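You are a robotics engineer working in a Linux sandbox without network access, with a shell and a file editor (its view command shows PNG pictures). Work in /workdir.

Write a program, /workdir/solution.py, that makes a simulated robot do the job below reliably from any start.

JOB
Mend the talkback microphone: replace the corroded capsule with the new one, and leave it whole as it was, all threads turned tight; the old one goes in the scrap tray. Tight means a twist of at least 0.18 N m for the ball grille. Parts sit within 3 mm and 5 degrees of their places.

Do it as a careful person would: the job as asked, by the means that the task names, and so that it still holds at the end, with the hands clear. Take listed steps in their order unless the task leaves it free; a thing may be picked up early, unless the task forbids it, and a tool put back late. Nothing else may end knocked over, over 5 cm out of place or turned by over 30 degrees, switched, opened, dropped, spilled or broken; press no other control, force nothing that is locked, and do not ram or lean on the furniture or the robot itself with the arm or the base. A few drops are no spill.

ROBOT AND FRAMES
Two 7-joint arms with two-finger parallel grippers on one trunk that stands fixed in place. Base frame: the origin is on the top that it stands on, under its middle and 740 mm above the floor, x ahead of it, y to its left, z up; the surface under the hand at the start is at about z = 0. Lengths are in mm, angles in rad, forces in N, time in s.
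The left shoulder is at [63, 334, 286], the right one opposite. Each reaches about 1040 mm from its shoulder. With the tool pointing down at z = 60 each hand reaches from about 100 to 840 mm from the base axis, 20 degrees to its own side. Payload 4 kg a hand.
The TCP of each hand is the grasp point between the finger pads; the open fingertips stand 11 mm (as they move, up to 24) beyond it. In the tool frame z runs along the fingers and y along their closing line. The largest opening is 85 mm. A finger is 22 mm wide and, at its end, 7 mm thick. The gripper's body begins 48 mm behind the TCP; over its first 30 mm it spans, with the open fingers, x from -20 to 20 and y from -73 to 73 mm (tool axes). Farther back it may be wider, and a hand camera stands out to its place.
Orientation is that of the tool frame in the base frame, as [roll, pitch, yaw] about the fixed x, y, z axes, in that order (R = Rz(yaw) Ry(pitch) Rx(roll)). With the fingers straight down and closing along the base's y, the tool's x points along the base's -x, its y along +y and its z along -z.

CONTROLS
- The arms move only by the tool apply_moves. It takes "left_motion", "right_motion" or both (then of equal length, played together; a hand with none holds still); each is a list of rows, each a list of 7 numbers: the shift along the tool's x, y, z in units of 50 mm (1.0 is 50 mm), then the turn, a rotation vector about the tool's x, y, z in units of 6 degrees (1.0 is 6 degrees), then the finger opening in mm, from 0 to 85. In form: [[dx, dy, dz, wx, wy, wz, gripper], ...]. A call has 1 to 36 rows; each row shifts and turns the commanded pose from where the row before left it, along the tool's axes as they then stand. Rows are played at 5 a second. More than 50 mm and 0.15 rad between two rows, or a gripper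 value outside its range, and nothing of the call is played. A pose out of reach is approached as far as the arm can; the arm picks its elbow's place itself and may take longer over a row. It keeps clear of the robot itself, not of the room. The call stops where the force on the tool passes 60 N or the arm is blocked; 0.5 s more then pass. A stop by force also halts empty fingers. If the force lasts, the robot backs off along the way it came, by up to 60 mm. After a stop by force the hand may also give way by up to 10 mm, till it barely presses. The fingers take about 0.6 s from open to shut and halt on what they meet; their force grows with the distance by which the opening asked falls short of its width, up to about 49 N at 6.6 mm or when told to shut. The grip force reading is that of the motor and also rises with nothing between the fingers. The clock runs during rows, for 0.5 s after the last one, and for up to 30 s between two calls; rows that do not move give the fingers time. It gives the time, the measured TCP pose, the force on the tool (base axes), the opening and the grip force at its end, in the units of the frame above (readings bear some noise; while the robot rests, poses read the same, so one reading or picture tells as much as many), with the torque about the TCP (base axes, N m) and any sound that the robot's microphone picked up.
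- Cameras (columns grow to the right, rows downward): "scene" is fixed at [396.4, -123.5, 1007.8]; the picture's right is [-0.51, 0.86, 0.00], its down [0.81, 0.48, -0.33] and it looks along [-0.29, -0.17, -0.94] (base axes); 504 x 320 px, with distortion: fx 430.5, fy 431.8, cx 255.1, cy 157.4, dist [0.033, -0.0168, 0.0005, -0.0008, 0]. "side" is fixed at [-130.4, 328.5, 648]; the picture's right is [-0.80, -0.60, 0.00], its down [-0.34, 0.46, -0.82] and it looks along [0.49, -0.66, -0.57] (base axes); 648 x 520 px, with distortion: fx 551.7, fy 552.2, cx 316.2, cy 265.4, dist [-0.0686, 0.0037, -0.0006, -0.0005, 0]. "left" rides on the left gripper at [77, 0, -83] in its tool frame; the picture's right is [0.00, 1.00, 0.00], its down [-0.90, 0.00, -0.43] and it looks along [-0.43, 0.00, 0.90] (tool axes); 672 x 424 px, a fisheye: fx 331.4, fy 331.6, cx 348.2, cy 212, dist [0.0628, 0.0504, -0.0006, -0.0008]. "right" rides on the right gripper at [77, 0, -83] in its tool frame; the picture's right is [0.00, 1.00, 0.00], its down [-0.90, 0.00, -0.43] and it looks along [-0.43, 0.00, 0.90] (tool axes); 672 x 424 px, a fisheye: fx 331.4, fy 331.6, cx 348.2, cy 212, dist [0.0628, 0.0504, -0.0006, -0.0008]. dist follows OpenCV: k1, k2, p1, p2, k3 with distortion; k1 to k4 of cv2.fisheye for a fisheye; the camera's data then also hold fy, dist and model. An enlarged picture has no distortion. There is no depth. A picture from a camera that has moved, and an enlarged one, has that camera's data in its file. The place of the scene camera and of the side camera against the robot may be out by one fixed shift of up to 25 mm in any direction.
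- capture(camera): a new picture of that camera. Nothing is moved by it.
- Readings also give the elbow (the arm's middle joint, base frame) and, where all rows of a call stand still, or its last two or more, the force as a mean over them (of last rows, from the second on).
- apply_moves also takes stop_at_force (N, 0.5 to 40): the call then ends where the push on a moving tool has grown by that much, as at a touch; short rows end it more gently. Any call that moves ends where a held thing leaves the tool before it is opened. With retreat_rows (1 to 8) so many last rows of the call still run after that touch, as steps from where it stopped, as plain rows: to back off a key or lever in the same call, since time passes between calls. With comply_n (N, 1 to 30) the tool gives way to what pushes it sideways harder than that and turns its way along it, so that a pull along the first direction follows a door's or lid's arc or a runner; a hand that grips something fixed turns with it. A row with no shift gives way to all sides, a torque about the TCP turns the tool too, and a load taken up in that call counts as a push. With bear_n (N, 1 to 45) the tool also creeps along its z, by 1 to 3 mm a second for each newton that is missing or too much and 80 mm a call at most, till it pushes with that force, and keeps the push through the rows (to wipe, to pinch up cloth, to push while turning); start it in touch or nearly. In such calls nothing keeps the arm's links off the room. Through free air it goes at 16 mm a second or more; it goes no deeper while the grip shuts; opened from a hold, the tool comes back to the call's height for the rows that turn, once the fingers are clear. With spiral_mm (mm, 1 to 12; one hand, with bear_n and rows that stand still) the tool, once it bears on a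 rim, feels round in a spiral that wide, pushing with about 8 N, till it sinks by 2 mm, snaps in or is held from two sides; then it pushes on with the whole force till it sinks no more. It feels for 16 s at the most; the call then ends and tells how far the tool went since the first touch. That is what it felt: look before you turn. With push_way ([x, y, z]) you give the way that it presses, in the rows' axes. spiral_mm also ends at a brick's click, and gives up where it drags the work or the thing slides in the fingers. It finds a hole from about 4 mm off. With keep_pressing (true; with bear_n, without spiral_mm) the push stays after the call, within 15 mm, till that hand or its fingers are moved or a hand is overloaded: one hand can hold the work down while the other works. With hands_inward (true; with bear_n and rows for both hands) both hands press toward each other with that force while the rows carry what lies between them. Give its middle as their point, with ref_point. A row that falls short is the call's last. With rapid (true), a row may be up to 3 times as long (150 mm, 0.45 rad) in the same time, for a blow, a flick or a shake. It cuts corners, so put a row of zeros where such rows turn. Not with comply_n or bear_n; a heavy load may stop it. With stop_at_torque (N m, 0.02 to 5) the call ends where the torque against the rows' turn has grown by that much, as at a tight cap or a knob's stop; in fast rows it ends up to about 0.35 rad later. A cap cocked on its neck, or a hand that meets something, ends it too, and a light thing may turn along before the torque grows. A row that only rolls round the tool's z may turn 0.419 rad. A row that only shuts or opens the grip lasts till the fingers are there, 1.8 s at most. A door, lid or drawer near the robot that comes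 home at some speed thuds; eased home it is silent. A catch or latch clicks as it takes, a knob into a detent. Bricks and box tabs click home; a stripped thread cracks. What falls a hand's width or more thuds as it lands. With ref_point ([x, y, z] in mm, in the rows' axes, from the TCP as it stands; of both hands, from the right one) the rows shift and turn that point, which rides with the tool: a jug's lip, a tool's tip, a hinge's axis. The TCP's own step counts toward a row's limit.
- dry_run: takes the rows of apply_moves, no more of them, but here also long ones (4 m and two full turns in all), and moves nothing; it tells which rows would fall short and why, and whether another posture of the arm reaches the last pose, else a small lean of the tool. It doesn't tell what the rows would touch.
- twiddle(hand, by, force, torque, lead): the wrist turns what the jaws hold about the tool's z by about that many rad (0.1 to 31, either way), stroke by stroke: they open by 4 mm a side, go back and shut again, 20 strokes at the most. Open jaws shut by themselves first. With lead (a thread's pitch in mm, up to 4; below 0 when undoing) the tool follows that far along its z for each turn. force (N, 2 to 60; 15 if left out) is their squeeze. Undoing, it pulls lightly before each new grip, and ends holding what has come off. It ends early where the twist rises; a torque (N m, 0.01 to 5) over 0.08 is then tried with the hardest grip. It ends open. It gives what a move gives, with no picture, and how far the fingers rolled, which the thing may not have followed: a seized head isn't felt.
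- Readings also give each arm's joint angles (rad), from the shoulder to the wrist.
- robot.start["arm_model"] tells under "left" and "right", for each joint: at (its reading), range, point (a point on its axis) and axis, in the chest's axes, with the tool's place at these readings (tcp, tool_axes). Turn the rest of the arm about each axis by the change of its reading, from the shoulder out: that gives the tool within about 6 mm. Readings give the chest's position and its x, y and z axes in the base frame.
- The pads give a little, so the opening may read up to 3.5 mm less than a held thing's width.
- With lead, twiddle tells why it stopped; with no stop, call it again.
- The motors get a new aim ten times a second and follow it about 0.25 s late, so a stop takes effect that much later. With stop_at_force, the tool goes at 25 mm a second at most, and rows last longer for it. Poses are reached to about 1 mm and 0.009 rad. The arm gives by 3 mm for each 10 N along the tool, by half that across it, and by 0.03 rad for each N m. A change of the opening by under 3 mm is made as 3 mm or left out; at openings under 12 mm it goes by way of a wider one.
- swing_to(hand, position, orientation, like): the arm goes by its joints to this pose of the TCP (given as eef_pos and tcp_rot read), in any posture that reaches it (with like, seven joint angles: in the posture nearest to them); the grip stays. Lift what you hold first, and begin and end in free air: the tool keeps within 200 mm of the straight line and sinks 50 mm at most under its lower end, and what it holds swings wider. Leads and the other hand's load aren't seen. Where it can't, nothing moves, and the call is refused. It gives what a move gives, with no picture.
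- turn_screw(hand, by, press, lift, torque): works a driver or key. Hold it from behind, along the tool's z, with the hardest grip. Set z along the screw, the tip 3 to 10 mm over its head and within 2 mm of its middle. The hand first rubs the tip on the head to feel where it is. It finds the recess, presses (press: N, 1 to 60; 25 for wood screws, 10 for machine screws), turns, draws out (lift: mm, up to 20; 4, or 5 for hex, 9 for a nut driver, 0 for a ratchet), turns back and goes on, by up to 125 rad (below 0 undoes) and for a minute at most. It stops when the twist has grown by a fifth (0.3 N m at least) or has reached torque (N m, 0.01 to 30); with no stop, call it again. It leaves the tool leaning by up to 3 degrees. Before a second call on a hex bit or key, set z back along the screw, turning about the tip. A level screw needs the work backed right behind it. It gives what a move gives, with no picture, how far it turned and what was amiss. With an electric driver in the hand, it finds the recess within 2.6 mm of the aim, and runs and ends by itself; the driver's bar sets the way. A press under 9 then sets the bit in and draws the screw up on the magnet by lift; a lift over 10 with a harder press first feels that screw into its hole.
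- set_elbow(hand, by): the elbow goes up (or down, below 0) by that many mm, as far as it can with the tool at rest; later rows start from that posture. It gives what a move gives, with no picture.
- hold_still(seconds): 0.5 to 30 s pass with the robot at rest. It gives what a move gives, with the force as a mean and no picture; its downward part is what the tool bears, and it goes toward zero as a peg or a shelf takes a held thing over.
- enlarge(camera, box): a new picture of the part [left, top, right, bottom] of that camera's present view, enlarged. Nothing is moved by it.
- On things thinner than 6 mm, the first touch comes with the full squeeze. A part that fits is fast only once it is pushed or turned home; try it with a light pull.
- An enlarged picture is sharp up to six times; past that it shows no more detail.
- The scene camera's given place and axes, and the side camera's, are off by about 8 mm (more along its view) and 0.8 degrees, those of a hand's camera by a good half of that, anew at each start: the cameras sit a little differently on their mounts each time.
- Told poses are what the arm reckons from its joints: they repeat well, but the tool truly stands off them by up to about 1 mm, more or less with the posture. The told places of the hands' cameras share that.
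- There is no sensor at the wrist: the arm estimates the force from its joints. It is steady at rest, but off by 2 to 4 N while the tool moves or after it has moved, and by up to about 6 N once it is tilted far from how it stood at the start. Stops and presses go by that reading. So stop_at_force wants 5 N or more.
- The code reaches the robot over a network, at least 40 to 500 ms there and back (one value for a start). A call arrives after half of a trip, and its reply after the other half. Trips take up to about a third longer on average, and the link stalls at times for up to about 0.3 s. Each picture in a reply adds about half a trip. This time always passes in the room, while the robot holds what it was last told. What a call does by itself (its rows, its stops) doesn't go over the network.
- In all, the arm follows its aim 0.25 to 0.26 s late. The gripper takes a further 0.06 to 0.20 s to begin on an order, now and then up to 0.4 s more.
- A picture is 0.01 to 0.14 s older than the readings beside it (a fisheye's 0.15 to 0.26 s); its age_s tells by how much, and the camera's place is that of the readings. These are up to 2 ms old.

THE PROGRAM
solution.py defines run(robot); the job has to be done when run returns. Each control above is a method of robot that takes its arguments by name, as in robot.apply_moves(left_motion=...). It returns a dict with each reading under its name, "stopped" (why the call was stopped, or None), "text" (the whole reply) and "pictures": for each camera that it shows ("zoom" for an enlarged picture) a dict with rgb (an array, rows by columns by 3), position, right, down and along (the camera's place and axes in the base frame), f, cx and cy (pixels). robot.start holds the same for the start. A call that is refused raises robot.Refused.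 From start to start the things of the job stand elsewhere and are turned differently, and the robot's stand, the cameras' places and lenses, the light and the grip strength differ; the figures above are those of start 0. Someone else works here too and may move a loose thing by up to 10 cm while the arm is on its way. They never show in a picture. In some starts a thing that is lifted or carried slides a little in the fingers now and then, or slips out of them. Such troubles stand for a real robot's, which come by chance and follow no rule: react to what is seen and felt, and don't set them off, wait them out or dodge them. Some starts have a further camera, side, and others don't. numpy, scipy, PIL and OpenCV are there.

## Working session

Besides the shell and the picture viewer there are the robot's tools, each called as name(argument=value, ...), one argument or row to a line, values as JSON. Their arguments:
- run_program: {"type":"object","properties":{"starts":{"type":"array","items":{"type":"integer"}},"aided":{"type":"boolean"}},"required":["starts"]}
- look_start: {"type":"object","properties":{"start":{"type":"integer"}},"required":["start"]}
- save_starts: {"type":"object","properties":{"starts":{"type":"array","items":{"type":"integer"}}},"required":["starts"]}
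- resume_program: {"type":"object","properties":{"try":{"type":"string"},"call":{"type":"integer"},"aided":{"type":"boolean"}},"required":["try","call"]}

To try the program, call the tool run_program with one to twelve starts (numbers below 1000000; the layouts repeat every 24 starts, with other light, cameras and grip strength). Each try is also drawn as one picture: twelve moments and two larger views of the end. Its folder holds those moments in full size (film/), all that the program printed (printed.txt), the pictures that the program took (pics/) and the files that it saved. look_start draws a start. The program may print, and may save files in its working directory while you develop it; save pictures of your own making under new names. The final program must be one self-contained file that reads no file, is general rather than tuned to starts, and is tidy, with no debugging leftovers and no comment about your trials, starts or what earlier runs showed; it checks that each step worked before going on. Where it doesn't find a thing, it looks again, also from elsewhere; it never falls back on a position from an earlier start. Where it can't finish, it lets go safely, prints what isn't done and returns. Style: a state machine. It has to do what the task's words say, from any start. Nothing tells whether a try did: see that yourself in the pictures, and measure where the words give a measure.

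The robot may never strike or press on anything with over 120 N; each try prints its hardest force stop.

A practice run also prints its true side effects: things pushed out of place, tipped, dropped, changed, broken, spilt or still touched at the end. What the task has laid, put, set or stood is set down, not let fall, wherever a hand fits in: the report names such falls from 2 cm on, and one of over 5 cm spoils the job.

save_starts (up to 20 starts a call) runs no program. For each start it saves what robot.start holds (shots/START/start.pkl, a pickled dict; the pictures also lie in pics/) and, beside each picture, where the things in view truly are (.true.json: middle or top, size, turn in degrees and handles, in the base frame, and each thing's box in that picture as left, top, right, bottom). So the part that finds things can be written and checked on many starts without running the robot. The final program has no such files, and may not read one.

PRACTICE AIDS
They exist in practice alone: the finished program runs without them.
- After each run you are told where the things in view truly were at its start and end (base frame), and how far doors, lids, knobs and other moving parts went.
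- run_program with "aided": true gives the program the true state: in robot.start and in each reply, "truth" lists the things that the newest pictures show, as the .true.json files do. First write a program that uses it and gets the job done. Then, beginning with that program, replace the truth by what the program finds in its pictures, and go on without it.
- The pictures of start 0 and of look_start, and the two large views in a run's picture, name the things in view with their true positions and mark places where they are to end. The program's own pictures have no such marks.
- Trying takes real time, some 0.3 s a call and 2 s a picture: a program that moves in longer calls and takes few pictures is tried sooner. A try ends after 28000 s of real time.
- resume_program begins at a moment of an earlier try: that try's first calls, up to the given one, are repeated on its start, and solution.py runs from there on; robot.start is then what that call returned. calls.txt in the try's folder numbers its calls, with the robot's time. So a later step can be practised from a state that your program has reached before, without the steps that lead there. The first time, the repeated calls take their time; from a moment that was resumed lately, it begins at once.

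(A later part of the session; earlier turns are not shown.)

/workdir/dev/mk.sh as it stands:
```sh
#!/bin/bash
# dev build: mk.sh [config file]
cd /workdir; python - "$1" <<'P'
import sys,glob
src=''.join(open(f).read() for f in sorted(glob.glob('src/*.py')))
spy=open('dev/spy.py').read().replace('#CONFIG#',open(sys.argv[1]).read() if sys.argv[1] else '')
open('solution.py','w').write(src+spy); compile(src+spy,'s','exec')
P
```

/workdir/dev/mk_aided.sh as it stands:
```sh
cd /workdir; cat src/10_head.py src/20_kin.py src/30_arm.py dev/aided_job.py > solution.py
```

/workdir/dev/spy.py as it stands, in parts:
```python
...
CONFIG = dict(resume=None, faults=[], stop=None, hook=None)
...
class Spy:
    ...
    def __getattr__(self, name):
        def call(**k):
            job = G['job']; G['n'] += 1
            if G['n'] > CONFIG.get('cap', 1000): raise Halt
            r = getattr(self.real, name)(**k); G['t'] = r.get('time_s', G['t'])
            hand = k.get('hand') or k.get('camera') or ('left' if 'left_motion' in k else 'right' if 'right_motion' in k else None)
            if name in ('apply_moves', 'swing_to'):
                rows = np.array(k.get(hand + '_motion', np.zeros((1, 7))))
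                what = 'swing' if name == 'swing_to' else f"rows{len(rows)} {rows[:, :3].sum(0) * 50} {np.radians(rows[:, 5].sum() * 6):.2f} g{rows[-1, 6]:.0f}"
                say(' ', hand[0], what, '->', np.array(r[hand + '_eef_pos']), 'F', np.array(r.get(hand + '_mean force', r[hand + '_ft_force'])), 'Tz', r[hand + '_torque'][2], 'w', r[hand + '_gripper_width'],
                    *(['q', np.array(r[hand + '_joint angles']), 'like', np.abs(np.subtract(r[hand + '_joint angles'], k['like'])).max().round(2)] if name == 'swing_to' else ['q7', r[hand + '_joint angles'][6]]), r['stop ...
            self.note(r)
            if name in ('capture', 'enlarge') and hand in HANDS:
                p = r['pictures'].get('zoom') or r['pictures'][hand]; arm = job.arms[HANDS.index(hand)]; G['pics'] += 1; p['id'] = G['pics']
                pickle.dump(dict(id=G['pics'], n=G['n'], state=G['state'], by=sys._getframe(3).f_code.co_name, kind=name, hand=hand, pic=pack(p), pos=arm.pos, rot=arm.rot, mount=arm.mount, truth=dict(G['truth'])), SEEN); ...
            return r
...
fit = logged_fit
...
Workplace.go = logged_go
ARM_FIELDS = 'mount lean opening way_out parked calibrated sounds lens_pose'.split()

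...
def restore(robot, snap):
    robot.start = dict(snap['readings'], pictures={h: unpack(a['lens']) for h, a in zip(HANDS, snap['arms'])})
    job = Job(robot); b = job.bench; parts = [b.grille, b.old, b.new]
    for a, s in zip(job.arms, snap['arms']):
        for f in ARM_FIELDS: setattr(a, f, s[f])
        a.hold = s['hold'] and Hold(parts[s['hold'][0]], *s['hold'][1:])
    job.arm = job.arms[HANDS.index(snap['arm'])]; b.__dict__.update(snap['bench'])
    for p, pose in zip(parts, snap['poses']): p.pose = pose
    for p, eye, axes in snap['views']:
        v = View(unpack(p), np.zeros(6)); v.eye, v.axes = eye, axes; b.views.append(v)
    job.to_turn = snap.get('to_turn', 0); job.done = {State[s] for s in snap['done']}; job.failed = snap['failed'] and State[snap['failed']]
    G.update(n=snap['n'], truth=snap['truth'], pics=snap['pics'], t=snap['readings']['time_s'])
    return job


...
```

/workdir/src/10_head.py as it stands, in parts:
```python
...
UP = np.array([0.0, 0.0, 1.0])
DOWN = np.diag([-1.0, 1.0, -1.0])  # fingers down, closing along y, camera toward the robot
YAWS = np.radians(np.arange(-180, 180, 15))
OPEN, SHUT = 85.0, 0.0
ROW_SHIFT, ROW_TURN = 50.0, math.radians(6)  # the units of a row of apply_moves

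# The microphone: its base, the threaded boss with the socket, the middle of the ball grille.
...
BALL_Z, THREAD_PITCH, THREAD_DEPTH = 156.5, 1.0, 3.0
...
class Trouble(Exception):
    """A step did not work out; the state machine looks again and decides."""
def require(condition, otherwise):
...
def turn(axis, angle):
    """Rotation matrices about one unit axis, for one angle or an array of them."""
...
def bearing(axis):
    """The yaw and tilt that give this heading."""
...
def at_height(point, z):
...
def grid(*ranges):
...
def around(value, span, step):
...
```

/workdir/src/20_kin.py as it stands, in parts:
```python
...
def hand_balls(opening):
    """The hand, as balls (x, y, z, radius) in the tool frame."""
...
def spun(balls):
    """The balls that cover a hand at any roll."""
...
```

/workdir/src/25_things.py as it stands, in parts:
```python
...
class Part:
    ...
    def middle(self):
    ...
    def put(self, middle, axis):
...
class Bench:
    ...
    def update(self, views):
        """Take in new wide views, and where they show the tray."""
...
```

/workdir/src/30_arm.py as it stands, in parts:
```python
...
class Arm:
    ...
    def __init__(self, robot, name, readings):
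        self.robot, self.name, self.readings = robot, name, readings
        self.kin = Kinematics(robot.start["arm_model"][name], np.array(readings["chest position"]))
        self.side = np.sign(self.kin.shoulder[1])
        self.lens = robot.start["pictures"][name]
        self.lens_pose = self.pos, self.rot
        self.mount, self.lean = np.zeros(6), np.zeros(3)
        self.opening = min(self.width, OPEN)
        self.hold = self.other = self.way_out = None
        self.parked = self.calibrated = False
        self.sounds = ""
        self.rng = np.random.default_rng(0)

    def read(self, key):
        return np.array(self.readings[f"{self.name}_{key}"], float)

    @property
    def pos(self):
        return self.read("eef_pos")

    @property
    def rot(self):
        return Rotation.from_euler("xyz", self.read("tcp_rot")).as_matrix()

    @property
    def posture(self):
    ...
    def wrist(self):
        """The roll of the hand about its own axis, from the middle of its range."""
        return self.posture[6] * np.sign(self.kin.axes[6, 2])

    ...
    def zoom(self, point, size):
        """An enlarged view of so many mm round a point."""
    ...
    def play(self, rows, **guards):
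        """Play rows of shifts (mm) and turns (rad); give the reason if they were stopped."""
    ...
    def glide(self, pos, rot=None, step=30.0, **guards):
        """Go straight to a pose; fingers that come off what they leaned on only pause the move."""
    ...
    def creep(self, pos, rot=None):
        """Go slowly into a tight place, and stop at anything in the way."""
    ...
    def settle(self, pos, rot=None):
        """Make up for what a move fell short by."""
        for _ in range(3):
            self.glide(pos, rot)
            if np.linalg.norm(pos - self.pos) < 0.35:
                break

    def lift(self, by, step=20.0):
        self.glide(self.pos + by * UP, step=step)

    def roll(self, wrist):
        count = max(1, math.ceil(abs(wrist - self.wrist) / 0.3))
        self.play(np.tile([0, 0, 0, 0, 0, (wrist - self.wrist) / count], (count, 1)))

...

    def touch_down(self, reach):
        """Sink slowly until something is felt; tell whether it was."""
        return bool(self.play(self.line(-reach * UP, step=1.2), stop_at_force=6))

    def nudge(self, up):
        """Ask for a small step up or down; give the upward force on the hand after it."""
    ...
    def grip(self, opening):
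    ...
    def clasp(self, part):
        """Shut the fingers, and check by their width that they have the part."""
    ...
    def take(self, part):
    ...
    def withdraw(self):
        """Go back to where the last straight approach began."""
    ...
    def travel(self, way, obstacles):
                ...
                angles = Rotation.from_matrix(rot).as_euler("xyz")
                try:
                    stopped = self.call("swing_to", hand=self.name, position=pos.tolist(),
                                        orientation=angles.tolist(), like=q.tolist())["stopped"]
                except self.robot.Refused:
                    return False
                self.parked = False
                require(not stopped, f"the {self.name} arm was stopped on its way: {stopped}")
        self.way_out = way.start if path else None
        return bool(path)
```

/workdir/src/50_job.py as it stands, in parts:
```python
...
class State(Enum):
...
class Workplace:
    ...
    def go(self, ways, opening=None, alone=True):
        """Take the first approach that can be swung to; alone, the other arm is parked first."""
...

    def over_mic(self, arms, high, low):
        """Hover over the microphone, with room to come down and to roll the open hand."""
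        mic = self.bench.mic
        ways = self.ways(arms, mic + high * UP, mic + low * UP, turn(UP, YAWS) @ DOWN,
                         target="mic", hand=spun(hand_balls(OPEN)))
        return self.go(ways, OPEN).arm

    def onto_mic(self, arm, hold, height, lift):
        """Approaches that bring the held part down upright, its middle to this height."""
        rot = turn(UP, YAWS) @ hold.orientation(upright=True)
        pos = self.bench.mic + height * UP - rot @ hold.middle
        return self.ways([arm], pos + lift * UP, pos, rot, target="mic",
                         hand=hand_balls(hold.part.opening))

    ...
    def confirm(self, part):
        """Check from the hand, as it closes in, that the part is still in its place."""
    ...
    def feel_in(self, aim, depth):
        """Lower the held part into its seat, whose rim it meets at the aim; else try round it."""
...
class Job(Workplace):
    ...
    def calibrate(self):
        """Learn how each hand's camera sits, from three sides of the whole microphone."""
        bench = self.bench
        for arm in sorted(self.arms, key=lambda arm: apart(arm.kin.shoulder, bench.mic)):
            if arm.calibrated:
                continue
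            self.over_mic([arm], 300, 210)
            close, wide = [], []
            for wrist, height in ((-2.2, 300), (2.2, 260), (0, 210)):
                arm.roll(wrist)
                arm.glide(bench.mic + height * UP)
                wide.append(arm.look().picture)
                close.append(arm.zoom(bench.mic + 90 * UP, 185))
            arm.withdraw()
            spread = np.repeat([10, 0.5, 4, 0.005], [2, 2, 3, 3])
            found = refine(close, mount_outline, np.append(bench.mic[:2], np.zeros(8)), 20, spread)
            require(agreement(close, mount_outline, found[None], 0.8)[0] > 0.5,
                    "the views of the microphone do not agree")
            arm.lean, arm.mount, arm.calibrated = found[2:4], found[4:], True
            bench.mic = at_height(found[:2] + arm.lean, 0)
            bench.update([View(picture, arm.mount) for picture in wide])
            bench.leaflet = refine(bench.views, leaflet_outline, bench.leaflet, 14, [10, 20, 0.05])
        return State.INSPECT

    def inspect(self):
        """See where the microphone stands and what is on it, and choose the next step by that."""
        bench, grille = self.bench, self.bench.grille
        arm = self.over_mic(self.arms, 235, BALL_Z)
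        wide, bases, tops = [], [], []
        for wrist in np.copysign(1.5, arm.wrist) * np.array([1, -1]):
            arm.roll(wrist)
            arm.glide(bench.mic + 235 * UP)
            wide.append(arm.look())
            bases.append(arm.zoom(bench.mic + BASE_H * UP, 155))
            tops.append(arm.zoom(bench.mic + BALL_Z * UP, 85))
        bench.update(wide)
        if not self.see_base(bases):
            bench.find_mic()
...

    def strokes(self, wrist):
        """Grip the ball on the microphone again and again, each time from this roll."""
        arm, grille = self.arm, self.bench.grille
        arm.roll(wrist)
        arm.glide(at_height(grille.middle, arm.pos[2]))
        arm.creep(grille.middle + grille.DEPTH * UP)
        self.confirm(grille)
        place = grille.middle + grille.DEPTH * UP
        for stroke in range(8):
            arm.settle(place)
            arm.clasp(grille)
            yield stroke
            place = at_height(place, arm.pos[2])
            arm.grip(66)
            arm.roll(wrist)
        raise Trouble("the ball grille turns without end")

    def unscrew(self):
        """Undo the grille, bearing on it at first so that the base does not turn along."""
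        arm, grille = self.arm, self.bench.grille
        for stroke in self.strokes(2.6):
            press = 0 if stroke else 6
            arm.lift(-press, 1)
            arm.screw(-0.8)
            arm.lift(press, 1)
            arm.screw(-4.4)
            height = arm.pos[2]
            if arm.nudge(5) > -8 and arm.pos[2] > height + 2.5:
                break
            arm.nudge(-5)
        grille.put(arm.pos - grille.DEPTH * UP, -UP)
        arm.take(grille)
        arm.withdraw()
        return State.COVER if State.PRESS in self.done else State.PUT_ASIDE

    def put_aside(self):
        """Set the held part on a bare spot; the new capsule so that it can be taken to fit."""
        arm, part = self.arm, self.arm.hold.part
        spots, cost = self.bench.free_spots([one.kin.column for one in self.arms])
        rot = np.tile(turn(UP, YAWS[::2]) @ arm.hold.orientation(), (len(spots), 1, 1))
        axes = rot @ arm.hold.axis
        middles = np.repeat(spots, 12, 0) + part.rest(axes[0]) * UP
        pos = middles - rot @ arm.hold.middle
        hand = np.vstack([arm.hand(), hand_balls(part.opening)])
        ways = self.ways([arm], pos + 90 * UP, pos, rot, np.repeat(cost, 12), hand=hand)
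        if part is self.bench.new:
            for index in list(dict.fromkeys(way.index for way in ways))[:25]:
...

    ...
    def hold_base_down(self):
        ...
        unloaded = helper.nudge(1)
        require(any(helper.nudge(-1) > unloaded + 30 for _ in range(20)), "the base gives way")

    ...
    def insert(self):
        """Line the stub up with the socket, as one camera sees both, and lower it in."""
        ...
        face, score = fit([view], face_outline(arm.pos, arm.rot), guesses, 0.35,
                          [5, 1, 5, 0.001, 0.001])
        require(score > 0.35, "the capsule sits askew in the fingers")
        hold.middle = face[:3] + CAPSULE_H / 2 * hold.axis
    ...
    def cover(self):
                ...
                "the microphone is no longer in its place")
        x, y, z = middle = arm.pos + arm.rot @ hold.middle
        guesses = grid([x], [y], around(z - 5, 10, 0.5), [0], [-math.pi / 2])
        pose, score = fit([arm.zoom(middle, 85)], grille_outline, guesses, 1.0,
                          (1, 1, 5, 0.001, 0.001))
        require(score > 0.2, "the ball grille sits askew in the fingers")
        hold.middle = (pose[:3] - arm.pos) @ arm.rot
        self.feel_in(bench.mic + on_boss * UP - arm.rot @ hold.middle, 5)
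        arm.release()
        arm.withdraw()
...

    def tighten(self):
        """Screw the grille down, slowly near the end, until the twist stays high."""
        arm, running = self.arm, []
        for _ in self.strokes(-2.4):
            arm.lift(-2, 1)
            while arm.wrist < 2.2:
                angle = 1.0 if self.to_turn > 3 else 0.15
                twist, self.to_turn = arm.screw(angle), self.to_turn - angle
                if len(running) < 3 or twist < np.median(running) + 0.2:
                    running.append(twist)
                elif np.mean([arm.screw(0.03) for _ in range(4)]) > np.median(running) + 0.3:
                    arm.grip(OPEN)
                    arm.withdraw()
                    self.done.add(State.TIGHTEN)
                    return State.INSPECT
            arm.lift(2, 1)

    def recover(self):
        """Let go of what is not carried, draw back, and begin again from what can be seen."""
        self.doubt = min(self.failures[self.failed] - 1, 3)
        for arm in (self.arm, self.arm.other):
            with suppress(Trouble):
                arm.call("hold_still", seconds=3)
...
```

```bash
cd /workdir; cat dev/ed.py; cp -r src dev/src_bak3; python - <<'P'
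import sys; sys.path.insert(0,'dev')
from ed import *
import re
def between(f,a,b,new):
    s=open(f).read(); i=s.index(a); j=s.index(b,i); open(f,'w').write(s[:i]+new+s[j:])
A,J='src/30_arm.py','src/50_job.py'
between(A,'''        """The roll of the hand about its own axis''','''    @property
    def width''','''        """How far the hand has rolled about its own axis since it was last swung."""
        return Rotation.from_matrix(self.swung_to.T @ self.rot).as_rotvec()[2]

''')
between(A,'        self.mount, self.lean =','        self.mount, self.lean =','        self.swung_to = self.rot\n')
between(A,'''        for _ in range(3):
            self.glide(pos, rot)''','    def lift','''        for _ in range(5):
            self.glide(pos, rot)
            if np.linalg.norm(pos - self.pos) < 0.5:
                break

''')
between(A,'    def roll(','    def touch_down','''    def roll(self, wrist, lead=0.0):
        """Roll the hand, and follow a thread of this lead; give the twist against the turn."""
        angle = wrist - self.wrist
        count = max(1, math.ceil(abs(angle) / 0.3))
        stopped = self.play(np.tile([0, 0, lead / math.tau, 0, 0, 1], (count, 1)) * angle / count)
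        require(not stopped, f"the {self.name} hand was stopped as it rolled: {stopped}")
        return self.read("torque")[2] * np.sign(angle)

''')
between(A,'        self.way_out = way.start if path','        return bool(path)','        self.way_out, self.swung_to = way.start if path else None, self.rot\n')
between(J,'    def over_mic','    def onto_mic','''    def over_mic(self, arms, high, low):
        """Hover over the microphone, with room to come down and to roll the hand either way.

        The elbow swings aside as the hand rolls, and least so on a stretched arm.
        """
        mic = self.bench.mic
        ways = self.ways(arms, mic + high * UP, mic + low * UP, turn(UP, YAWS) @ DOWN,
                         target="mic", hand=spun(hand_balls(OPEN)))
        ways.sort(key=lambda way: way.score + 3 * way.posture[3] + 3 * abs(way.posture[6]))
        return self.go(ways, OPEN).arm

''')
between(J,'        for wrist in np.copysign','            arm.roll(wrist)','        for wrist in (-1.5, 1.5):\n')
between(J,'    def strokes','    def put_aside','''    def strokes(self, wrist):
        """Grip the ball on the microphone again and again from this roll, centred each time."""
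        arm, grille = self.arm, self.bench.grille
        arm.glide(at_height(grille.middle, arm.pos[2]))
        for _ in range(8):
            arm.roll(wrist)
            arm.creep(grille.middle + grille.DEPTH * UP)
            self.confirm(grille)
            arm.settle(grille.middle + grille.DEPTH * UP)
            arm.clasp(grille)
            yield
            grille.pose[2] -= (arm.wrist - wrist) * THREAD_PITCH / math.tau
            arm.grip(OPEN)
        raise Trouble("the ball grille turns without end")

    def lifts_off(self):
        """Pull lightly; tell whether the grip comes along freely."""
        height = self.arm.pos[2]
        if self.arm.nudge(5) > -8 and self.arm.pos[2] > height + 2.5:
            return True
        self.arm.nudge(-5)
        return False

    def unscrew(self):
        """Undo the grille, bearing on it at first so that the base does not turn along."""
        arm, grille = self.arm, self.bench.grille
        for _ in self.strokes(STROKE / 2):
            press = 6 if grille.middle[2] < BALL_Z + THREAD_DEPTH / 2 else 0
            if not press and self.lifts_off():
                break
            arm.lift(-press, 1)
            arm.roll(-STROKE / 2, THREAD_PITCH)
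            arm.lift(press, 1)
            if self.lifts_off():
                break
        grille.put(arm.pos - grille.DEPTH * UP, -UP)
        arm.take(grille)
        arm.withdraw()
        return State.COVER if State.PRESS in self.done else State.PUT_ASIDE

''')
between(J,'    def tighten','    def recover','''    def tighten(self):
        """Screw the grille down, slowly near the end, until the twist stays high."""
        arm, running = self.arm, []

        def screw(angle):
            self.to_turn -= angle
            return arm.roll(arm.wrist + angle, THREAD_PITCH)

        for _ in self.strokes(-STROKE / 2):
            arm.lift(-4, 1)
            while arm.wrist < STROKE / 2 - 0.4:
                twist = screw(1.0 if self.to_turn > 3 else 0.15)
                if len(running) < 3 or twist < np.median(running) + 0.2:
                    running.append(twist)
                elif np.mean([screw(0.03) for _ in range(4)]) > np.median(running) + 0.3:
                    arm.grip(OPEN)
                    arm.withdraw()
                    self.done.add(State.TIGHTEN)
                    return State.INSPECT
            arm.lift(4, 1)

''')
s=open(J).read()
s=s.replace('unloaded + 30 for','unloaded + 20 for').replace('''0.35,
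                          [5, 1, 5, 0.001, 0.001])''','''0.35,
                          [5, 1, 5, 0.001, 0.001], 5)''')
s=s.replace('''        x, y, z = middle = arm.pos + arm.rot @ hold.middle
        guesses = grid([x], [y], around(z - 5, 10, 0.5), [0], [-math.pi / 2])
        pose, score = fit([arm.zoom(middle, 85)], grille_outline, guesses, 1.0,
                          (1, 1, 5, 0.001, 0.001))
        require(score > 0.2, "the ball grille sits askew in the fingers")
        hold.middle = (pose[:3] - arm.pos) @ arm.rot
        self.feel_in(bench.mic + on_boss * UP - arm.rot @ hold.middle, 5)
''','''        x, _, z = hold.middle
        slid = arm.pos + grid(around(x, 8, 0.5), around(0, 0.5, 0.5), around(z + 3, 9, 0.5)) @ arm.rot.T
        guesses = np.column_stack([slid, np.tile(bearing(-UP), (len(slid), 1))])
        pose, score = fit([arm.zoom(arm.pos + arm.rot @ hold.middle, 85)], grille_outline, guesses,
                          0.6, (1, 1, 1, 0.001, 0.001))
        require(score > 0.3, "the ball grille sits askew in the fingers")
        hold.middle = (pose[:3] - arm.pos) @ arm.rot
        self.feel_in(bench.mic + on_boss * UP - arm.rot @ hold.middle, 5)
''')
open(J,'w').write(s)
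H='src/10_head.py'; s=open(H).read()
s=s.replace('OPEN, SHUT = 85.0, 0.0\n','OPEN, SHUT = 85.0, 0.0\nSTROKE = 5.0  # the roll of the hand in one grip\n'); open(H,'w').write(s)
P
python - <<'P'
import re
s=open('/workdir/dev/spy.py').read()
s=s.replace("ARM_FIELDS = 'mount lean","ARM_FIELDS = 'swung_to mount lean").replace("for f in ARM_FIELDS: setattr(a, f, s[f])","for f in ARM_FIELDS: setattr(a, f, s.get(f, a.rot))")
s=s.replace("['q7', r[hand + '_joint angles'][6]]","['q7', r[hand + '_joint angles'][6], 'el', round(r[hand + '_elbow'][2])]")
open('/workdir/dev/spy.py','w').write(s)
P
cat > dev/c1.py <<'P'
CONFIG.update(resume=('021_start70', 128), stop=lambda job, state: state is State.PUT_ASIDE)
P
dev/mk.sh dev/c1.py
```

```text
def sub(p,*pairs):
    p='/workdir/'+p; s=open(p).read()
    for a,b in pairs:
        assert a in s,a
        s=s.replace(a,b)
    open(p,'w').write(s)
def cut(p,a,b,new):
    p='/workdir/'+p; s=open(p).read(); i=s.index(a); j=s.index(b,i) if b else len(s)
    open(p,'w').write(s[:i]+new+s[j:])
```

resume_program(
  try="021_start70",
  call=128,
  aided=true,
)

```text
start 70: the program ran to its end; ended at 260 s after 29 calls; force stops 0; side effects: mr grille is still touched; picture: runs/024_start70/film.png
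truly, at the start (base frame, mm): new capsule middle [307.0, 395.0, 12.0], turned 27.0 degrees; ball grille middle [255.0, 250.0, 156.0], turned -90.0 degrees; scrap top [193.0, 55.0, 4.0], turned -59.0 degrees; microphone leaflet middle [428.0, 260.0, 143.0], turned -89.0 degrees; maple block middle [660.0, -40.0, 135.0], turned 90.0 degrees; capsule board middle [257.0, 452.0, 7.0], turned -71.0 degrees; blue patch plug middle [380.0, -136.0, 7.0], turned 2.0 degrees; blue patch plug middle [340.0, -136.0, 7.0], turned 2.0 degrees; scrap tray middle [193.0, 55.0, 13.0], turned -59.0 degrees; middle fret middle [565.0, 300.0, 146.0], slid to 0.0 (shut 0.0, open 2.0); purple patch plug middle [420.0, -136.0, 7.0], turned 2.0 degrees; green patch plug middle [380.0, 635.0, 7.0], turned -178.0 degrees; green patch plug middle [340.0, 635.0, 7.0], turned -178.0 degrees; yellow patch plug middle [300.0, -136.0, 7.0], turned 2.0 degrees; red patch plug middle [300.0, 635.0, 7.0], turned -178.0 degrees; guitar neck middle [565.0, 300.0, 133.0], turned 90.0 degrees
truly, at the end (base frame, mm): new capsule middle [307.0, 395.0, 12.0], turned 27.0 degrees; ball grille middle [255.0, 248.0, 230.0], turned 27.0 degrees; corroded capsule middle [255.0, 250.0, 146.0], turned -90.0 degrees; scrap top [193.0, 55.0, 4.0], turned -59.0 degrees; talkback microphone middle [255.0, 250.0, 68.0], turned -90.0 degrees; microphone leaflet middle [428.0, 260.0, 143.0], turned -89.0 degrees; capsule board middle [257.0, 452.0, 7.0], turned -71.0 degrees; scrap tray middle [193.0, 55.0, 13.0], turned -59.0 degrees; middle fret middle [565.0, 300.0, 146.0], slid to 0.0 (shut 0.0, open 2.0); guitar neck middle [565.0, 300.0, 133.0], turned 90.0 degrees; red patch plug middle [260.0, 635.0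, 7.0], turned -178.0 degrees
truly, parts that move: middle fret slides from 0 (shut) to 2 (open) mm: 0 at the start, 0 to 0 on the way, 0 at the end; fret press ram slides from 0 (shut) to 25 (open) mm: 0 at the start, 0 to 0 on the way, 0 at the end
unscrew put_aside
```

```bash
cd /workdir; dev/mk.sh
```

```text
(no output)
```

run_program(
  starts=[53,78,55,56,58,60,61,63,88,65,90,91],
  aided=true,
)

```text
start 53: the program ran to its end; ended at 818 s after 544 calls; force stops 0; side effects: none; picture: runs/025_start53/film.png
truly, at the start (base frame, mm): new capsule middle [320.0, 524.0, 12.0], turned -112.0 degrees; ball grille middle [255.0, 250.0, 156.0], turned -90.0 degrees; scrap top [233.0, 59.0, 4.0], turned -84.0 degrees; microphone leaflet middle [419.0, 222.0, 143.0], turned -93.0 degrees; guitar neck middle [565.0, 300.0, 133.0], turned 90.0 degrees; maple block middle [660.0, -40.0, 135.0], turned 90.0 degrees; scrap tray middle [233.0, 59.0, 13.0], turned -84.0 degrees; talkback microphone middle [255.0, 250.0, 68.0], turned -90.0 degrees; fret press lever middle [700.0, 340.0, 470.0], turned to -0.0 degrees (shut 0.0, open 100.0); blue patch plug middle [380.0, -136.0, 7.0], turned 2.0 degrees; blue patch plug middle [340.0, -136.0, 7.0], turned 2.0 degrees; capsule board middle [236.0, 447.0, 7.0], turned -90.0 degrees; purple patch plug middle [420.0, -136.0, 7.0], turned 2.0 degrees; yellow patch plug middle [300.0, -136.0, 7.0], turned 2.0 degrees; green patch plug middle [340.0, 635.0, 7.0], turned -178.0 degrees; red patch plug middle [300.0, 635.0, 7.0], turned -178.0 degrees
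truly, at the end (base frame, mm): new capsule middle [255.0, 249.0, 146.0], turned 72.0 degrees; ball grille middle [255.0, 249.0, 156.0], turned -46.0 degrees; corroded capsule middle [236.0, 61.0, 21.0], turned -94.0 degrees; scrap top [233.0, 59.0, 4.0], turned -84.0 degrees; red patch plug middle [260.0, 635.0, 7.0], turned -178.0 degrees
truly, parts that move: fret press lever turns from 0 (shut) to 100 (open) degrees: -0 at the start, -0 to -0 on the way, -0 at the end; fret press ram slides from 0 (shut) to 25 (open) mm: 0 at the start, 0 to 0 on the way, 0 at the end; middle fret slides from 0 (shut) to 2 (open) mm: 0 at the start, 0 to 0 on the way, 0 at the end
FETCH_GRILLE: the ball grille is no longer in its place
The microphone is mended.
survey calibrate unscrew put_aside pull scrap fetch_old fetch_new insert press fetch_grille! recover fetch_grille cover tighten finish

start 78: the program ran to its end; ended at 912 s after 602 calls; force stops 0; side effects: none; picture: runs/025_start78/film.png
truly, at the start (base frame, mm): new capsule middle [226.0, 326.0, 12.0], turned 29.0 degrees; ball grille middle [205.0, 200.0, 156.0], turned -90.0 degrees; scrap top [163.0, 1.0, 4.0], turned -113.0 degrees; maple block middle [610.0, -90.0, 135.0], turned 90.0 degrees; middle fret middle [515.0, 250.0, 146.0], slid to 0.0 (shut 0.0, open 2.0); guitar neck middle [515.0, 250.0, 133.0], turned 90.0 degrees; microphone leaflet middle [366.0, 220.0, 143.0], turned -87.0 degrees; fret press ram middle [681.0, 250.0, 271.0], slid to 0.0 (shut 0.0, open 25.0); fret press lever middle [650.0, 290.0, 470.0], turned to -0.0 degrees (shut 0.0, open 100.0); green patch plug middle [330.0, 585.0, 7.0], turned -178.0 degrees; green patch plug middle [290.0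, 585.0, 7.0], turned -178.0 degrees; capsule board middle [218.0, 415.0, 7.0], turned -90.0 degrees; red patch plug middle [250.0, 585.0, 7.0], turned -178.0 degrees; polishing cloth middle [649.0, 647.0, 121.0], its own corners [[734.0, 763.0, 121.0], [538.0, 734.0, 121.0], [566.0, 538.0, 121.0], [761.0, 566.0, 121.0]], 100% lying open; red patch plug middle [210.0, 585.0, 7.0], turned -178.0 degrees; cork sanding block middle [760.0, -90.0, 135.0], turned 95.0 degrees
truly, at the end (base frame, mm): new capsule middle [205.0, 200.0, 146.0], turned 149.0 degrees; ball grille middle [205.0, 200.0, 156.0], turned -74.0 degrees; corroded capsule middle [162.0, 3.0, 21.0], turned -105.0 degrees; scrap top [163.0, 1.0, 4.0], turned -113.0 degrees; red patch plug middle [210.0, 585.0, 7.0], turned -178.0 degrees; red patch lead middle [231.0, 709.0, 3.0]; red patch plug middle [250.0, 585.0, 7.0], turned -178.0 degrees
truly, parts that move: middle fret slides from 0 (shut) to 2 (open) mm: 0 at the start, 0 to 0 on the way, 0 at the end; fret press ram slides from 0 (shut) to 25 (open) mm: 0 at the start, 0 to 0 on the way, 0 at the end; fret press lever turns from 0 (shut) to 100 (open) degrees: -0 at the start, -0 to -0 on the way, -0 at the end
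FETCH_NEW: the new capsule is no longer in its place
The microphone is mended.
survey calibrate unscrew put_aside pull scrap fetch_old fetch_new! recover fetch_new put_aside fetch_new insert press fetch_grille cover tighten finish

start 55: the program ran to its end; ended at 765 s after 479 calls; force stops 0; side effects: none; picture: runs/025_start55/film.png
truly, at the start (base frame, mm): new capsule middle [277.0, 466.0, 12.0], turned -179.0 degrees; ball grille middle [205.0, 200.0, 156.0], turned -90.0 degrees; scrap top [204.0, 3.0, 4.0], turned -63.0 degrees; fret press lever middle [650.0, 290.0, 470.0], turned to -0.0 degrees (shut 0.0, open 100.0); microphone leaflet middle [383.0, 226.0, 143.0], turned -90.0 degrees; middle fret middle [515.0, 250.0, 146.0], slid to 0.0 (shut 0.0, open 2.0); guitar neck middle [515.0, 250.0, 133.0], turned 90.0 degrees; maple block middle [610.0, -90.0, 135.0], turned 90.0 degrees; fret press ram middle [681.0, 250.0, 271.0], slid to 0.0 (shut 0.0, open 25.0); scrap tray middle [204.0, 3.0, 13.0], turned -63.0 degrees; talkback microphone middle [205.0, 200.0, 68.0], turned -90.0 degrees; polishing cloth middle [649.0, 647.0, 121.0], its own corners [[734.0, 763.0, 121.0], [538.0, 734.0, 121.0], [566.0, 538.0, 121.0], [761.0, 566.0, 121.0]], 100% lying open; purple patch plug middle [370.0, -186.0, 7.0], turned 2.0 degrees; purple patch plug middle [410.0, -186.0, 7.0], turned 2.0 degrees; blue patch plug middle [330.0, -186.0, 7.0], turned 2.0 degrees; blue patch plug middle [290.0, -186.0, 7.0], turned 2.0 degrees
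truly, at the end (base frame, mm): new capsule middle [205.0, 200.0, 146.0], turned 92.0 degrees; ball grille middle [205.0, 200.0, 156.0], turned -74.0 degrees; corroded capsule middle [203.0, 2.0, 21.0], turned -78.0 degrees; scrap top [204.0, 3.0, 4.0], turned -63.0 degrees; red patch plug middle [210.0, 585.0, 7.0], turned -178.0 degrees; red patch lead middle [231.0, 709.0, 3.0]; red patch plug middle [250.0, 585.0, 7.0], turned -178.0 degrees
truly, parts that move: fret press lever turns from 0 (shut) to 100 (open) degrees: -0 at the start, -0 to -0 on the way, -0 at the end; middle fret slides from 0 (shut) to 2 (open) mm: 0 at the start, 0 to 0 on the way, 0 at the end; fret press ram slides from 0 (shut) to 25 (open) mm: 0 at the start, 0 to 0 on the way, 0 at the end
The microphone is mended.
survey calibrate unscrew put_aside pull scrap fetch_old fetch_new insert press fetch_grille cover tighten finish

start 56: the program ran to its end; ended at 877 s after 521 calls; force stops 0; side effects: none; picture: runs/025_start56/film.png
truly, at the start (base frame, mm): new capsule middle [315.0, 551.0, 12.0], turned 3.0 degrees; ball grille middle [255.0, 250.0, 156.0], turned -90.0 degrees; scrap top [222.0, 56.0, 4.0], turned -75.0 degrees; microphone leaflet middle [427.0, 256.0, 143.0], turned -91.0 degrees; middle fret middle [565.0, 300.0, 146.0], slid to 0.0 (shut 0.0, open 2.0); fret press lever middle [700.0, 340.0, 470.0], turned to -0.0 degrees (shut 0.0, open 100.0); maple block middle [660.0, -40.0, 135.0], turned 90.0 degrees; guitar neck middle [565.0, 300.0, 133.0], turned 90.0 degrees; scrap tray middle [222.0, 56.0, 13.0], turned -75.0 degrees; blue patch plug middle [380.0, -136.0, 7.0], turned 2.0 degrees; blue patch plug middle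 [340.0, -136.0, 7.0], turned 2.0 degrees; purple patch plug middle [420.0, -136.0, 7.0], turned 2.0 degrees; yellow patch plug middle [300.0, -136.0, 7.0], turned 2.0 degrees; purple patch plug middle [460.0, -136.0, 7.0], turned 2.0 degrees; yellow patch plug middle [260.0, -136.0, 7.0], turned 2.0 degrees; fret press ram middle [731.0, 300.0, 271.0], slid to 0.0 (shut 0.0, open 25.0)
truly, at the end (base frame, mm): new capsule middle [255.0, 249.0, 146.0], turned 30.0 degrees; ball grille middle [255.0, 249.0, 156.0], turned -27.0 degrees; corroded capsule middle [221.0, 56.0, 21.0], turned -95.0 degrees; scrap top [222.0, 56.0, 4.0], turned -75.0 degrees; red patch plug middle [260.0, 635.0, 7.0], turned -178.0 degrees
truly, parts that move: middle fret slides from 0 (shut) to 2 (open) mm: 0 at the start, 0 to 0 on the way, 0 at the end; fret press lever turns from 0 (shut) to 100 (open) degrees: -0 at the start, -0 to -0 on the way, -0 at the end; fret press ram slides from 0 (shut) to 25 (open) mm: 0 at the start, 0 to 0 on the way, 0 at the end
FETCH_NEW: the new capsule is no longer in its place
The microphone is mended.
survey calibrate unscrew put_aside pull scrap fetch_old fetch_new! recover fetch_new insert press fetch_grille cover tighten finish

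start 58: the program ran to its end; ended at 836 s after 513 calls; force stops 0; side effects: none; picture: runs/025_start58/film.png
truly, at the start (base frame, mm): new capsule middle [247.0, 312.0, 12.0], turned -174.0 degrees; ball grille middle [205.0, 200.0, 156.0], turned -90.0 degrees; scrap top [185.0, 1.0, 4.0], turned -92.0 degrees; microphone leaflet middle [369.0, 219.0, 143.0], turned -93.0 degrees; middle fret middle [515.0, 250.0, 146.0], slid to 0.0 (shut 0.0, open 2.0); guitar neck middle [515.0, 250.0, 133.0], turned 90.0 degrees; maple block middle [610.0, -90.0, 135.0], turned 90.0 degrees; fret press lever middle [650.0, 290.0, 470.0], turned to -0.0 degrees (shut 0.0, open 100.0); fret press ram middle [681.0, 250.0, 271.0], slid to 0.0 (shut 0.0, open 25.0); talkback microphone middle [205.0, 200.0, 68.0], turned -90.0 degrees; scrap tray middle [185.0, 1.0, 13.0], turned -92.0 degrees; purple patch plug middle [370.0, -186.0, 7.0], turned 2.0 degrees; purple patch plug middle [410.0, -186.0, 7.0], turned 2.0 degrees; blue patch plug middle [330.0, -186.0, 7.0], turned 2.0 degrees; blue patch plug middle [290.0, -186.0, 7.0], turned 2.0 degrees; green patch plug middle [330.0, 585.0, 7.0], turned -178.0 degrees
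truly, at the end (base frame, mm): new capsule middle [203.0, 205.0, 146.0], turned -74.0 degrees; ball grille middle [203.0, 205.0, 156.0], turned -90.0 degrees; corroded capsule middle [184.0, 2.0, 21.0], turned -108.0 degrees; scrap top [185.0, 1.0, 4.0], turned -92.0 degrees; red patch plug middle [210.0, 585.0, 7.0], turned -178.0 degrees; red patch lead middle [231.0, 709.0, 3.0]; red patch plug middle [250.0, 585.0, 7.0], turned -178.0 degrees
truly, parts that move: middle fret slides from 0 (shut) to 2 (open) mm: 0 at the start, 0 to 0 on the way, 0 at the end; fret press lever turns from 0 (shut) to 100 (open) degrees: -0 at the start, -0 to -0 on the way, -0 at the end; fret press ram slides from 0 (shut) to 25 (open) mm: 0 at the start, 0 to 0 on the way, 0 at the end
The microphone is mended.
survey calibrate unscrew put_aside pull scrap fetch_old fetch_new put_aside fetch_new insert press fetch_grille cover tighten finish

start 60: the program ran to its end; ended at 772 s after 465 calls; force stops 0; side effects: none; picture: runs/025_start60/film.png
truly, at the start (base frame, mm): new capsule middle [204.0, 553.0, 12.0], turned -152.0 degrees; ball grille middle [255.0, 250.0, 156.0], turned -90.0 degrees; scrap top [200.0, 58.0, 4.0], turned -70.0 degrees; microphone leaflet middle [415.0, 251.0, 143.0], turned -88.0 degrees; maple block middle [660.0, -40.0, 135.0], turned 90.0 degrees; scrap tray middle [200.0, 58.0, 13.0], turned -70.0 degrees; blue patch plug middle [380.0, -136.0, 7.0], turned 2.0 degrees; blue patch plug middle [340.0, -136.0, 7.0], turned 2.0 degrees; purple patch plug middle [420.0, -136.0, 7.0], turned 2.0 degrees; yellow patch plug middle [300.0, -136.0, 7.0], turned 2.0 degrees; purple patch plug middle [460.0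, -136.0, 7.0], turned 2.0 degrees; talkback microphone middle [255.0, 250.0, 68.0], turned -90.0 degrees; yellow patch plug middle [260.0, -136.0, 7.0], turned 2.0 degrees; guitar neck middle [565.0, 300.0, 133.0], turned 90.0 degrees; red patch plug middle [260.0, 635.0, 7.0], turned -178.0 degrees; blue patch lead middle [360.0, -259.0, 3.0]
truly, at the end (base frame, mm): new capsule middle [256.0, 251.0, 146.0], turned 75.0 degrees; ball grille middle [256.0, 251.0, 156.0], turned 1.0 degrees; corroded capsule middle [201.0, 61.0, 21.0], turned -92.0 degrees; scrap top [200.0, 59.0, 4.0], turned -70.0 degrees; red patch plug middle [260.0, 635.0, 7.0], turned -178.0 degrees
truly, parts that move: fret press lever turns from 0 (shut) to 100 (open) degrees: -0 at the start, -0 to -0 on the way, -0 at the end; fret press ram slides from 0 (shut) to 25 (open) mm: 0 at the start, 0 to 0 on the way, 0 at the end
The microphone is mended.
survey calibrate unscrew put_aside pull scrap fetch_old fetch_new insert press fetch_grille cover tighten finish

start 61: the program ran to its end; ended at 802 s after 505 calls; force stops 0; side effects: none; picture: runs/025_start61/film.png
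truly, at the start (base frame, mm): new capsule middle [319.0, 559.0, 12.0], turned 3.0 degrees; ball grille middle [255.0, 250.0, 156.0], turned -90.0 degrees; scrap top [239.0, 53.0, 4.0], turned -76.0 degrees; middle fret middle [565.0, 300.0, 146.0], slid to 0.0 (shut 0.0, open 2.0); guitar neck middle [565.0, 300.0, 133.0], turned 90.0 degrees; microphone leaflet middle [426.0, 232.0, 143.0], turned -89.0 degrees; fret press lever middle [700.0, 340.0, 470.0], turned to -0.0 degrees (shut 0.0, open 100.0); capsule board middle [241.0, 457.0, 7.0], turned -97.0 degrees; fret press ram middle [731.0, 300.0, 271.0], slid to 0.0 (shut 0.0, open 25.0); green patch plug middle [380.0, 635.0, 7.0], turned -178.0 degrees; green patch plug middle [340.0, 635.0, 7.0], turned -178.0 degrees; red patch plug middle [300.0, 635.0, 7.0], turned -178.0 degrees; maple block middle [660.0, -40.0, 135.0], turned 90.0 degrees; scrap tray middle [239.0, 53.0, 13.0], turned -76.0 degrees; red patch plug middle [260.0, 635.0, 7.0], turned -178.0 degrees; talkback microphone middle [255.0, 250.0, 68.0], turned -90.0 degrees
truly, at the end (base frame, mm): new capsule middle [255.0, 250.0, 146.0], turned 90.0 degrees; ball grille middle [255.0, 250.0, 156.0], turned -28.0 degrees; corroded capsule middle [238.0, 54.0, 21.0], turned -95.0 degrees; scrap top [239.0, 53.0, 4.0], turned -76.0 degrees; red patch plug middle [260.0, 635.0, 7.0], turned -178.0 degrees
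truly, parts that move: middle fret slides from 0 (shut) to 2 (open) mm: 0 at the start, 0 to 0 on the way, 0 at the end; fret press lever turns from 0 (shut) to 100 (open) degrees: -0 at the start, -0 to -0 on the way, -0 at the end; fret press ram slides from 0 (shut) to 25 (open) mm: 0 at the start, 0 to 0 on the way, 0 at the end
The microphone is mended.
survey calibrate unscrew put_aside pull scrap fetch_old fetch_new insert press fetch_grille cover tighten finish

start 63: the program ran to its end; ended at 779 s after 493 calls; force stops 0; side effects: none; picture: runs/025_start63/film.png
truly, at the start (base frame, mm): new capsule middle [284.0, 556.0, 12.0], turned -61.0 degrees; ball grille middle [255.0, 250.0, 156.0], turned -90.0 degrees; scrap top [220.0, 54.0, 4.0], turned -112.0 degrees; microphone leaflet middle [419.0, 263.0, 143.0], turned -88.0 degrees; middle fret middle [565.0, 300.0, 146.0], slid to 0.0 (shut 0.0, open 2.0); maple block middle [660.0, -40.0, 135.0], turned 90.0 degrees; guitar neck middle [565.0, 300.0, 133.0], turned 90.0 degrees; fret press lever middle [700.0, 340.0, 470.0], turned to -0.0 degrees (shut 0.0, open 100.0); fret press ram middle [731.0, 300.0, 271.0], slid to 0.0 (shut 0.0, open 25.0); purple patch plug middle [460.0, -136.0, 7.0], turned 2.0 degrees; talkback microphone middle [255.0, 250.0, 68.0], turned -90.0 degrees; purple patch plug middle [420.0, -136.0, 7.0], turned 2.0 degrees; scrap tray middle [220.0, 54.0, 13.0], turned -112.0 degrees; blue patch plug middle [380.0, -136.0, 7.0], turned 2.0 degrees; blue patch plug middle [340.0, -136.0, 7.0], turned 2.0 degrees; capsule board middle [244.0, 447.0, 7.0], turned -82.0 degrees
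truly, at the end (base frame, mm): new capsule middle [255.0, 252.0, 146.0], turned 81.0 degrees; ball grille middle [255.0, 252.0, 156.0], turned -23.0 degrees; corroded capsule middle [221.0, 56.0, 21.0], turned -94.0 degrees; scrap top [220.0, 54.0, 4.0], turned -112.0 degrees; red patch plug middle [260.0, 635.0, 7.0], turned -178.0 degrees
truly, parts that move: middle fret slides from 0 (shut) to 2 (open) mm: 0 at the start, 0 to 0 on the way, 0 at the end; fret press lever turns from 0 (shut) to 100 (open) degrees: -0 at the start, -0 to -0 on the way, -0 at the end; fret press ram slides from 0 (shut) to 25 (open) mm: 0 at the start, 0 to 0 on the way, 0 at the end
The microphone is mended.
survey calibrate unscrew put_aside pull scrap fetch_old fetch_new insert press fetch_grille cover tighten finish

start 88: the program ran to its end; ended at 1999 s after 1000 calls; force stops 0; side effects: mr grille on the floor; picture: runs/025_start88/film.png
truly, at the start (base frame, mm): new capsule middle [241.0, 551.0, 12.0], turned -153.0 degrees; ball grille middle [255.0, 250.0, 156.0], turned -90.0 degrees; scrap top [211.0, 59.0, 4.0], turned -101.0 degrees; maple block middle [660.0, -40.0, 135.0], turned 90.0 degrees; blue patch plug middle [380.0, -136.0, 7.0], turned 2.0 degrees; blue patch plug middle [340.0, -136.0, 7.0], turned 2.0 degrees; purple patch plug middle [420.0, -136.0, 7.0], turned 2.0 degrees; yellow patch plug middle [300.0, -136.0, 7.0], turned 2.0 degrees; purple patch plug middle [460.0, -136.0, 7.0], turned 2.0 degrees; microphone leaflet middle [428.0, 293.0, 143.0], turned -91.0 degrees; scrap tray middle [211.0, 59.0, 13.0], turned -101.0 degrees; yellow patch plug middle [260.0, -136.0, 7.0], turned 2.0 degrees; middle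 fret middle [565.0, 300.0, 146.0], slid to 0.0 (shut 0.0, open 2.0); capsule board middle [266.0, 453.0, 7.0], turned -85.0 degrees; guitar neck middle [565.0, 300.0, 133.0], turned 90.0 degrees; talkback microphone middle [255.0, 250.0, 68.0], turned -90.0 degrees
truly, at the end (base frame, mm): new capsule middle [256.0, 250.0, 146.0], turned 74.0 degrees; ball grille middle [-113.0, -60.0, -713.0], turned 123.0 degrees; corroded capsule middle [211.0, 61.0, 21.0], turned -94.0 degrees; scrap top [211.0, 59.0, 4.0], turned -101.0 degrees; fret press lever middle [700.0, 340.0, 470.0], turned to -0.0 degrees (shut 0.0, open 100.0)
truly, parts that move: middle fret slides from 0 (shut) to 2 (open) mm: 0 at the start, 0 to 0 on the way, 0 at the end; fret press lever turns from 0 (shut) to 100 (open) degrees: -0 at the start, -0 to -0 on the way, -0 at the end; fret press ram slides from 0 (shut) to 25 (open) mm: 0 at the start, 0 to 0 on the way, 0 at the end
FETCH_GRILLE: the ball grille is no longer in its place
FETCH_GRILLE: the right hand has lost its load
INSPECT: the ball grille is not in sight
INSPECT: the ball grille is not in sight
INSPECT: the ball grille is not in sight
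survey calibrate unscrew put_aside pull scrap fetch_old fetch_new insert press fetch_grille! recover fetch_grille! recover inspect! recover inspect! recover inspect! recover

start 65: the program ran to its end; ended at 1074 s after 626 calls; force stops 0; side effects: none; picture: runs/025_start65/film.png
truly, at the start (base frame, mm): new capsule middle [236.0, 522.0, 12.0], turned 172.0 degrees; ball grille middle [255.0, 250.0, 156.0], turned -90.0 degrees; scrap top [206.0, 52.0, 4.0], turned -70.0 degrees; microphone leaflet middle [412.0, 225.0, 143.0], turned -88.0 degrees; fret press lever middle [700.0, 340.0, 470.0], turned to -0.0 degrees (shut 0.0, open 100.0); middle fret middle [565.0, 300.0, 146.0], slid to 0.0 (shut 0.0, open 2.0); scrap tray middle [206.0, 52.0, 13.0], turned -70.0 degrees; maple block middle [660.0, -40.0, 135.0], turned 90.0 degrees; guitar neck middle [565.0, 300.0, 133.0], turned 90.0 degrees; blue patch plug middle [380.0, -135.0, 7.0], turned 2.0 degrees; blue patch plug middle [340.0, -135.0, 7.0], turned 2.0 degrees; talkback microphone middle [255.0, 250.0, 68.0], turned -90.0 degrees; purple patch plug middle [420.0, -135.0, 7.0], turned 2.0 degrees; yellow patch plug middle [300.0, -135.0, 7.0], turned 2.0 degrees; purple patch plug middle [460.0, -135.0, 7.0], turned 2.0 degrees; yellow patch plug middle [260.0, -135.0, 7.0], turned 2.0 degrees
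truly, at the end (base frame, mm): new capsule middle [257.0, 250.0, 146.0], turned 108.0 degrees; ball grille middle [257.0, 250.0, 156.0], turned -58.0 degrees; corroded capsule middle [206.0, 54.0, 21.0], turned -64.0 degrees; scrap top [206.0, 52.0, 4.0], turned -70.0 degrees; red patch plug middle [260.0, 635.0, 7.0], turned -178.0 degrees
truly, parts that move: fret press lever turns from 0 (shut) to 100 (open) degrees: -0 at the start, -0 to -0 on the way, -0 at the end; middle fret slides from 0 (shut) to 2 (open) mm: 0 at the start, 0 to 0 on the way, 0 at the end; fret press ram slides from 0 (shut) to 25 (open) mm: 0 at the start, 0 to 0 on the way, 0 at the end
PULL: the left arm was stopped: stopped in row 16 (left hand): the force on the tool changed by as much as was asked; the commanded pose now lies on the row's line, as far along as the tool got
FETCH_GRILLE: the ball grille is no longer in its place
The microphone is mended.
survey calibrate unscrew put_aside pull! recover pull scrap fetch_old fetch_new put_aside fetch_new insert press fetch_grille! recover fetch_grille cover tighten finish

start 90: the program ran to its end; ended at 952 s after 575 calls; force stops 0; side effects: none; picture: runs/025_start90/film.png
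truly, at the start (base frame, mm): new capsule middle [321.0, 464.0, 12.0], turned 38.0 degrees; ball grille middle [255.0, 250.0, 156.0], turned -90.0 degrees; scrap top [236.0, 56.0, 4.0], turned -98.0 degrees; microphone leaflet middle [434.0, 250.0, 143.0], turned -90.0 degrees; scrap tray middle [236.0, 56.0, 13.0], turned -98.0 degrees; blue patch plug middle [380.0, -136.0, 7.0], turned 2.0 degrees; maple block middle [660.0, -40.0, 135.0], turned 90.0 degrees; blue patch plug middle [340.0, -136.0, 7.0], turned 2.0 degrees; purple patch plug middle [420.0, -136.0, 7.0], turned 2.0 degrees; yellow patch plug middle [300.0, -136.0, 7.0], turned 2.0 degrees; purple patch plug middle [460.0, -136.0, 7.0], turned 2.0 degrees; yellow patch plug middle [260.0, -136.0, 7.0], turned 2.0 degrees; guitar neck middle [565.0, 300.0, 133.0], turned 90.0 degrees; talkback microphone middle [255.0, 250.0, 68.0], turned -90.0 degrees; fret press lever middle [700.0, 340.0, 470.0], turned to -0.0 degrees (shut 0.0, open 100.0); blue patch lead middle [360.0, -259.0, 3.0]
truly, at the end (base frame, mm): new capsule middle [255.0, 250.0, 146.0], turned 90.0 degrees; ball grille middle [255.0, 250.0, 156.0], turned -27.0 degrees; corroded capsule middle [239.0, 59.0, 21.0], turned -124.0 degrees; scrap top [236.0, 56.0, 4.0], turned -98.0 degrees; red patch plug middle [260.0, 635.0, 7.0], turned -178.0 degrees
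truly, parts that move: fret press lever turns from 0 (shut) to 100 (open) degrees: -0 at the start, -0 to -0 on the way, -0 at the end; fret press ram slides from 0 (shut) to 25 (open) mm: 0 at the start, 0 to 0 on the way, 0 at the end; middle fret slides from 0 (shut) to 2 (open) mm: 0 at the start, 0 to 0 on the way, 0 at the end
FETCH_NEW: the new capsule is no longer in its place
The microphone is mended.
survey calibrate unscrew put_aside pull scrap fetch_old fetch_new! recover fetch_new insert press fetch_grille cover tighten finish

start 91: the program ran to its end; ended at 1033 s after 636 calls; force stops 0; side effects: none; picture: runs/025_start91/film.png
truly, at the start (base frame, mm): new capsule middle [320.0, 464.0, 12.0], turned 169.0 degrees; ball grille middle [255.0, 250.0, 156.0], turned -90.0 degrees; scrap top [233.0, 55.0, 4.0], turned -88.0 degrees; microphone leaflet middle [430.0, 266.0, 143.0], turned -91.0 degrees; scrap tray middle [233.0, 55.0, 13.0], turned -88.0 degrees; fret press lever middle [700.0, 340.0, 470.0], turned to -0.0 degrees (shut 0.0, open 100.0); maple block middle [660.0, -40.0, 135.0], turned 90.0 degrees; blue patch plug middle [380.0, -136.0, 7.0], turned 2.0 degrees; blue patch plug middle [340.0, -136.0, 7.0], turned 2.0 degrees; purple patch plug middle [420.0, -136.0, 7.0], turned 2.0 degrees; guitar neck middle [565.0, 300.0, 133.0], turned 90.0 degrees; yellow patch plug middle [300.0, -136.0, 7.0], turned 2.0 degrees; purple patch plug middle [460.0, -136.0, 7.0], turned 2.0 degrees; talkback microphone middle [255.0, 250.0, 68.0], turned -90.0 degrees; yellow patch plug middle [260.0, -136.0, 7.0], turned 2.0 degrees; fret press ram middle [731.0, 300.0, 271.0], slid to 0.0 (shut 0.0, open 25.0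)
truly, at the end (base frame, mm): new capsule middle [253.0, 252.0, 146.0], turned 176.0 degrees; ball grille middle [253.0, 252.0, 156.0], turned -32.0 degrees; corroded capsule middle [233.0, 58.0, 21.0], turned -94.0 degrees; scrap top [233.0, 55.0, 4.0], turned -88.0 degrees; red patch plug middle [260.0, 635.0, 7.0], turned -178.0 degrees
truly, parts that move: fret press lever turns from 0 (shut) to 100 (open) degrees: -0 at the start, -0 to -0 on the way, -0 at the end; fret press ram slides from 0 (shut) to 25 (open) mm: 0 at the start, 0 to 0 on the way, 0 at the end; middle fret slides from 0 (shut) to 2 (open) mm: 0 at the start, 0 to 0 on the way, 0 at the end
FETCH_NEW: the new capsule is no longer in its place
The microphone is mended.
survey calibrate unscrew put_aside pull scrap fetch_old fetch_new put_aside fetch_new! recover fetch_new insert press fetch_grille cover tighten finish
```

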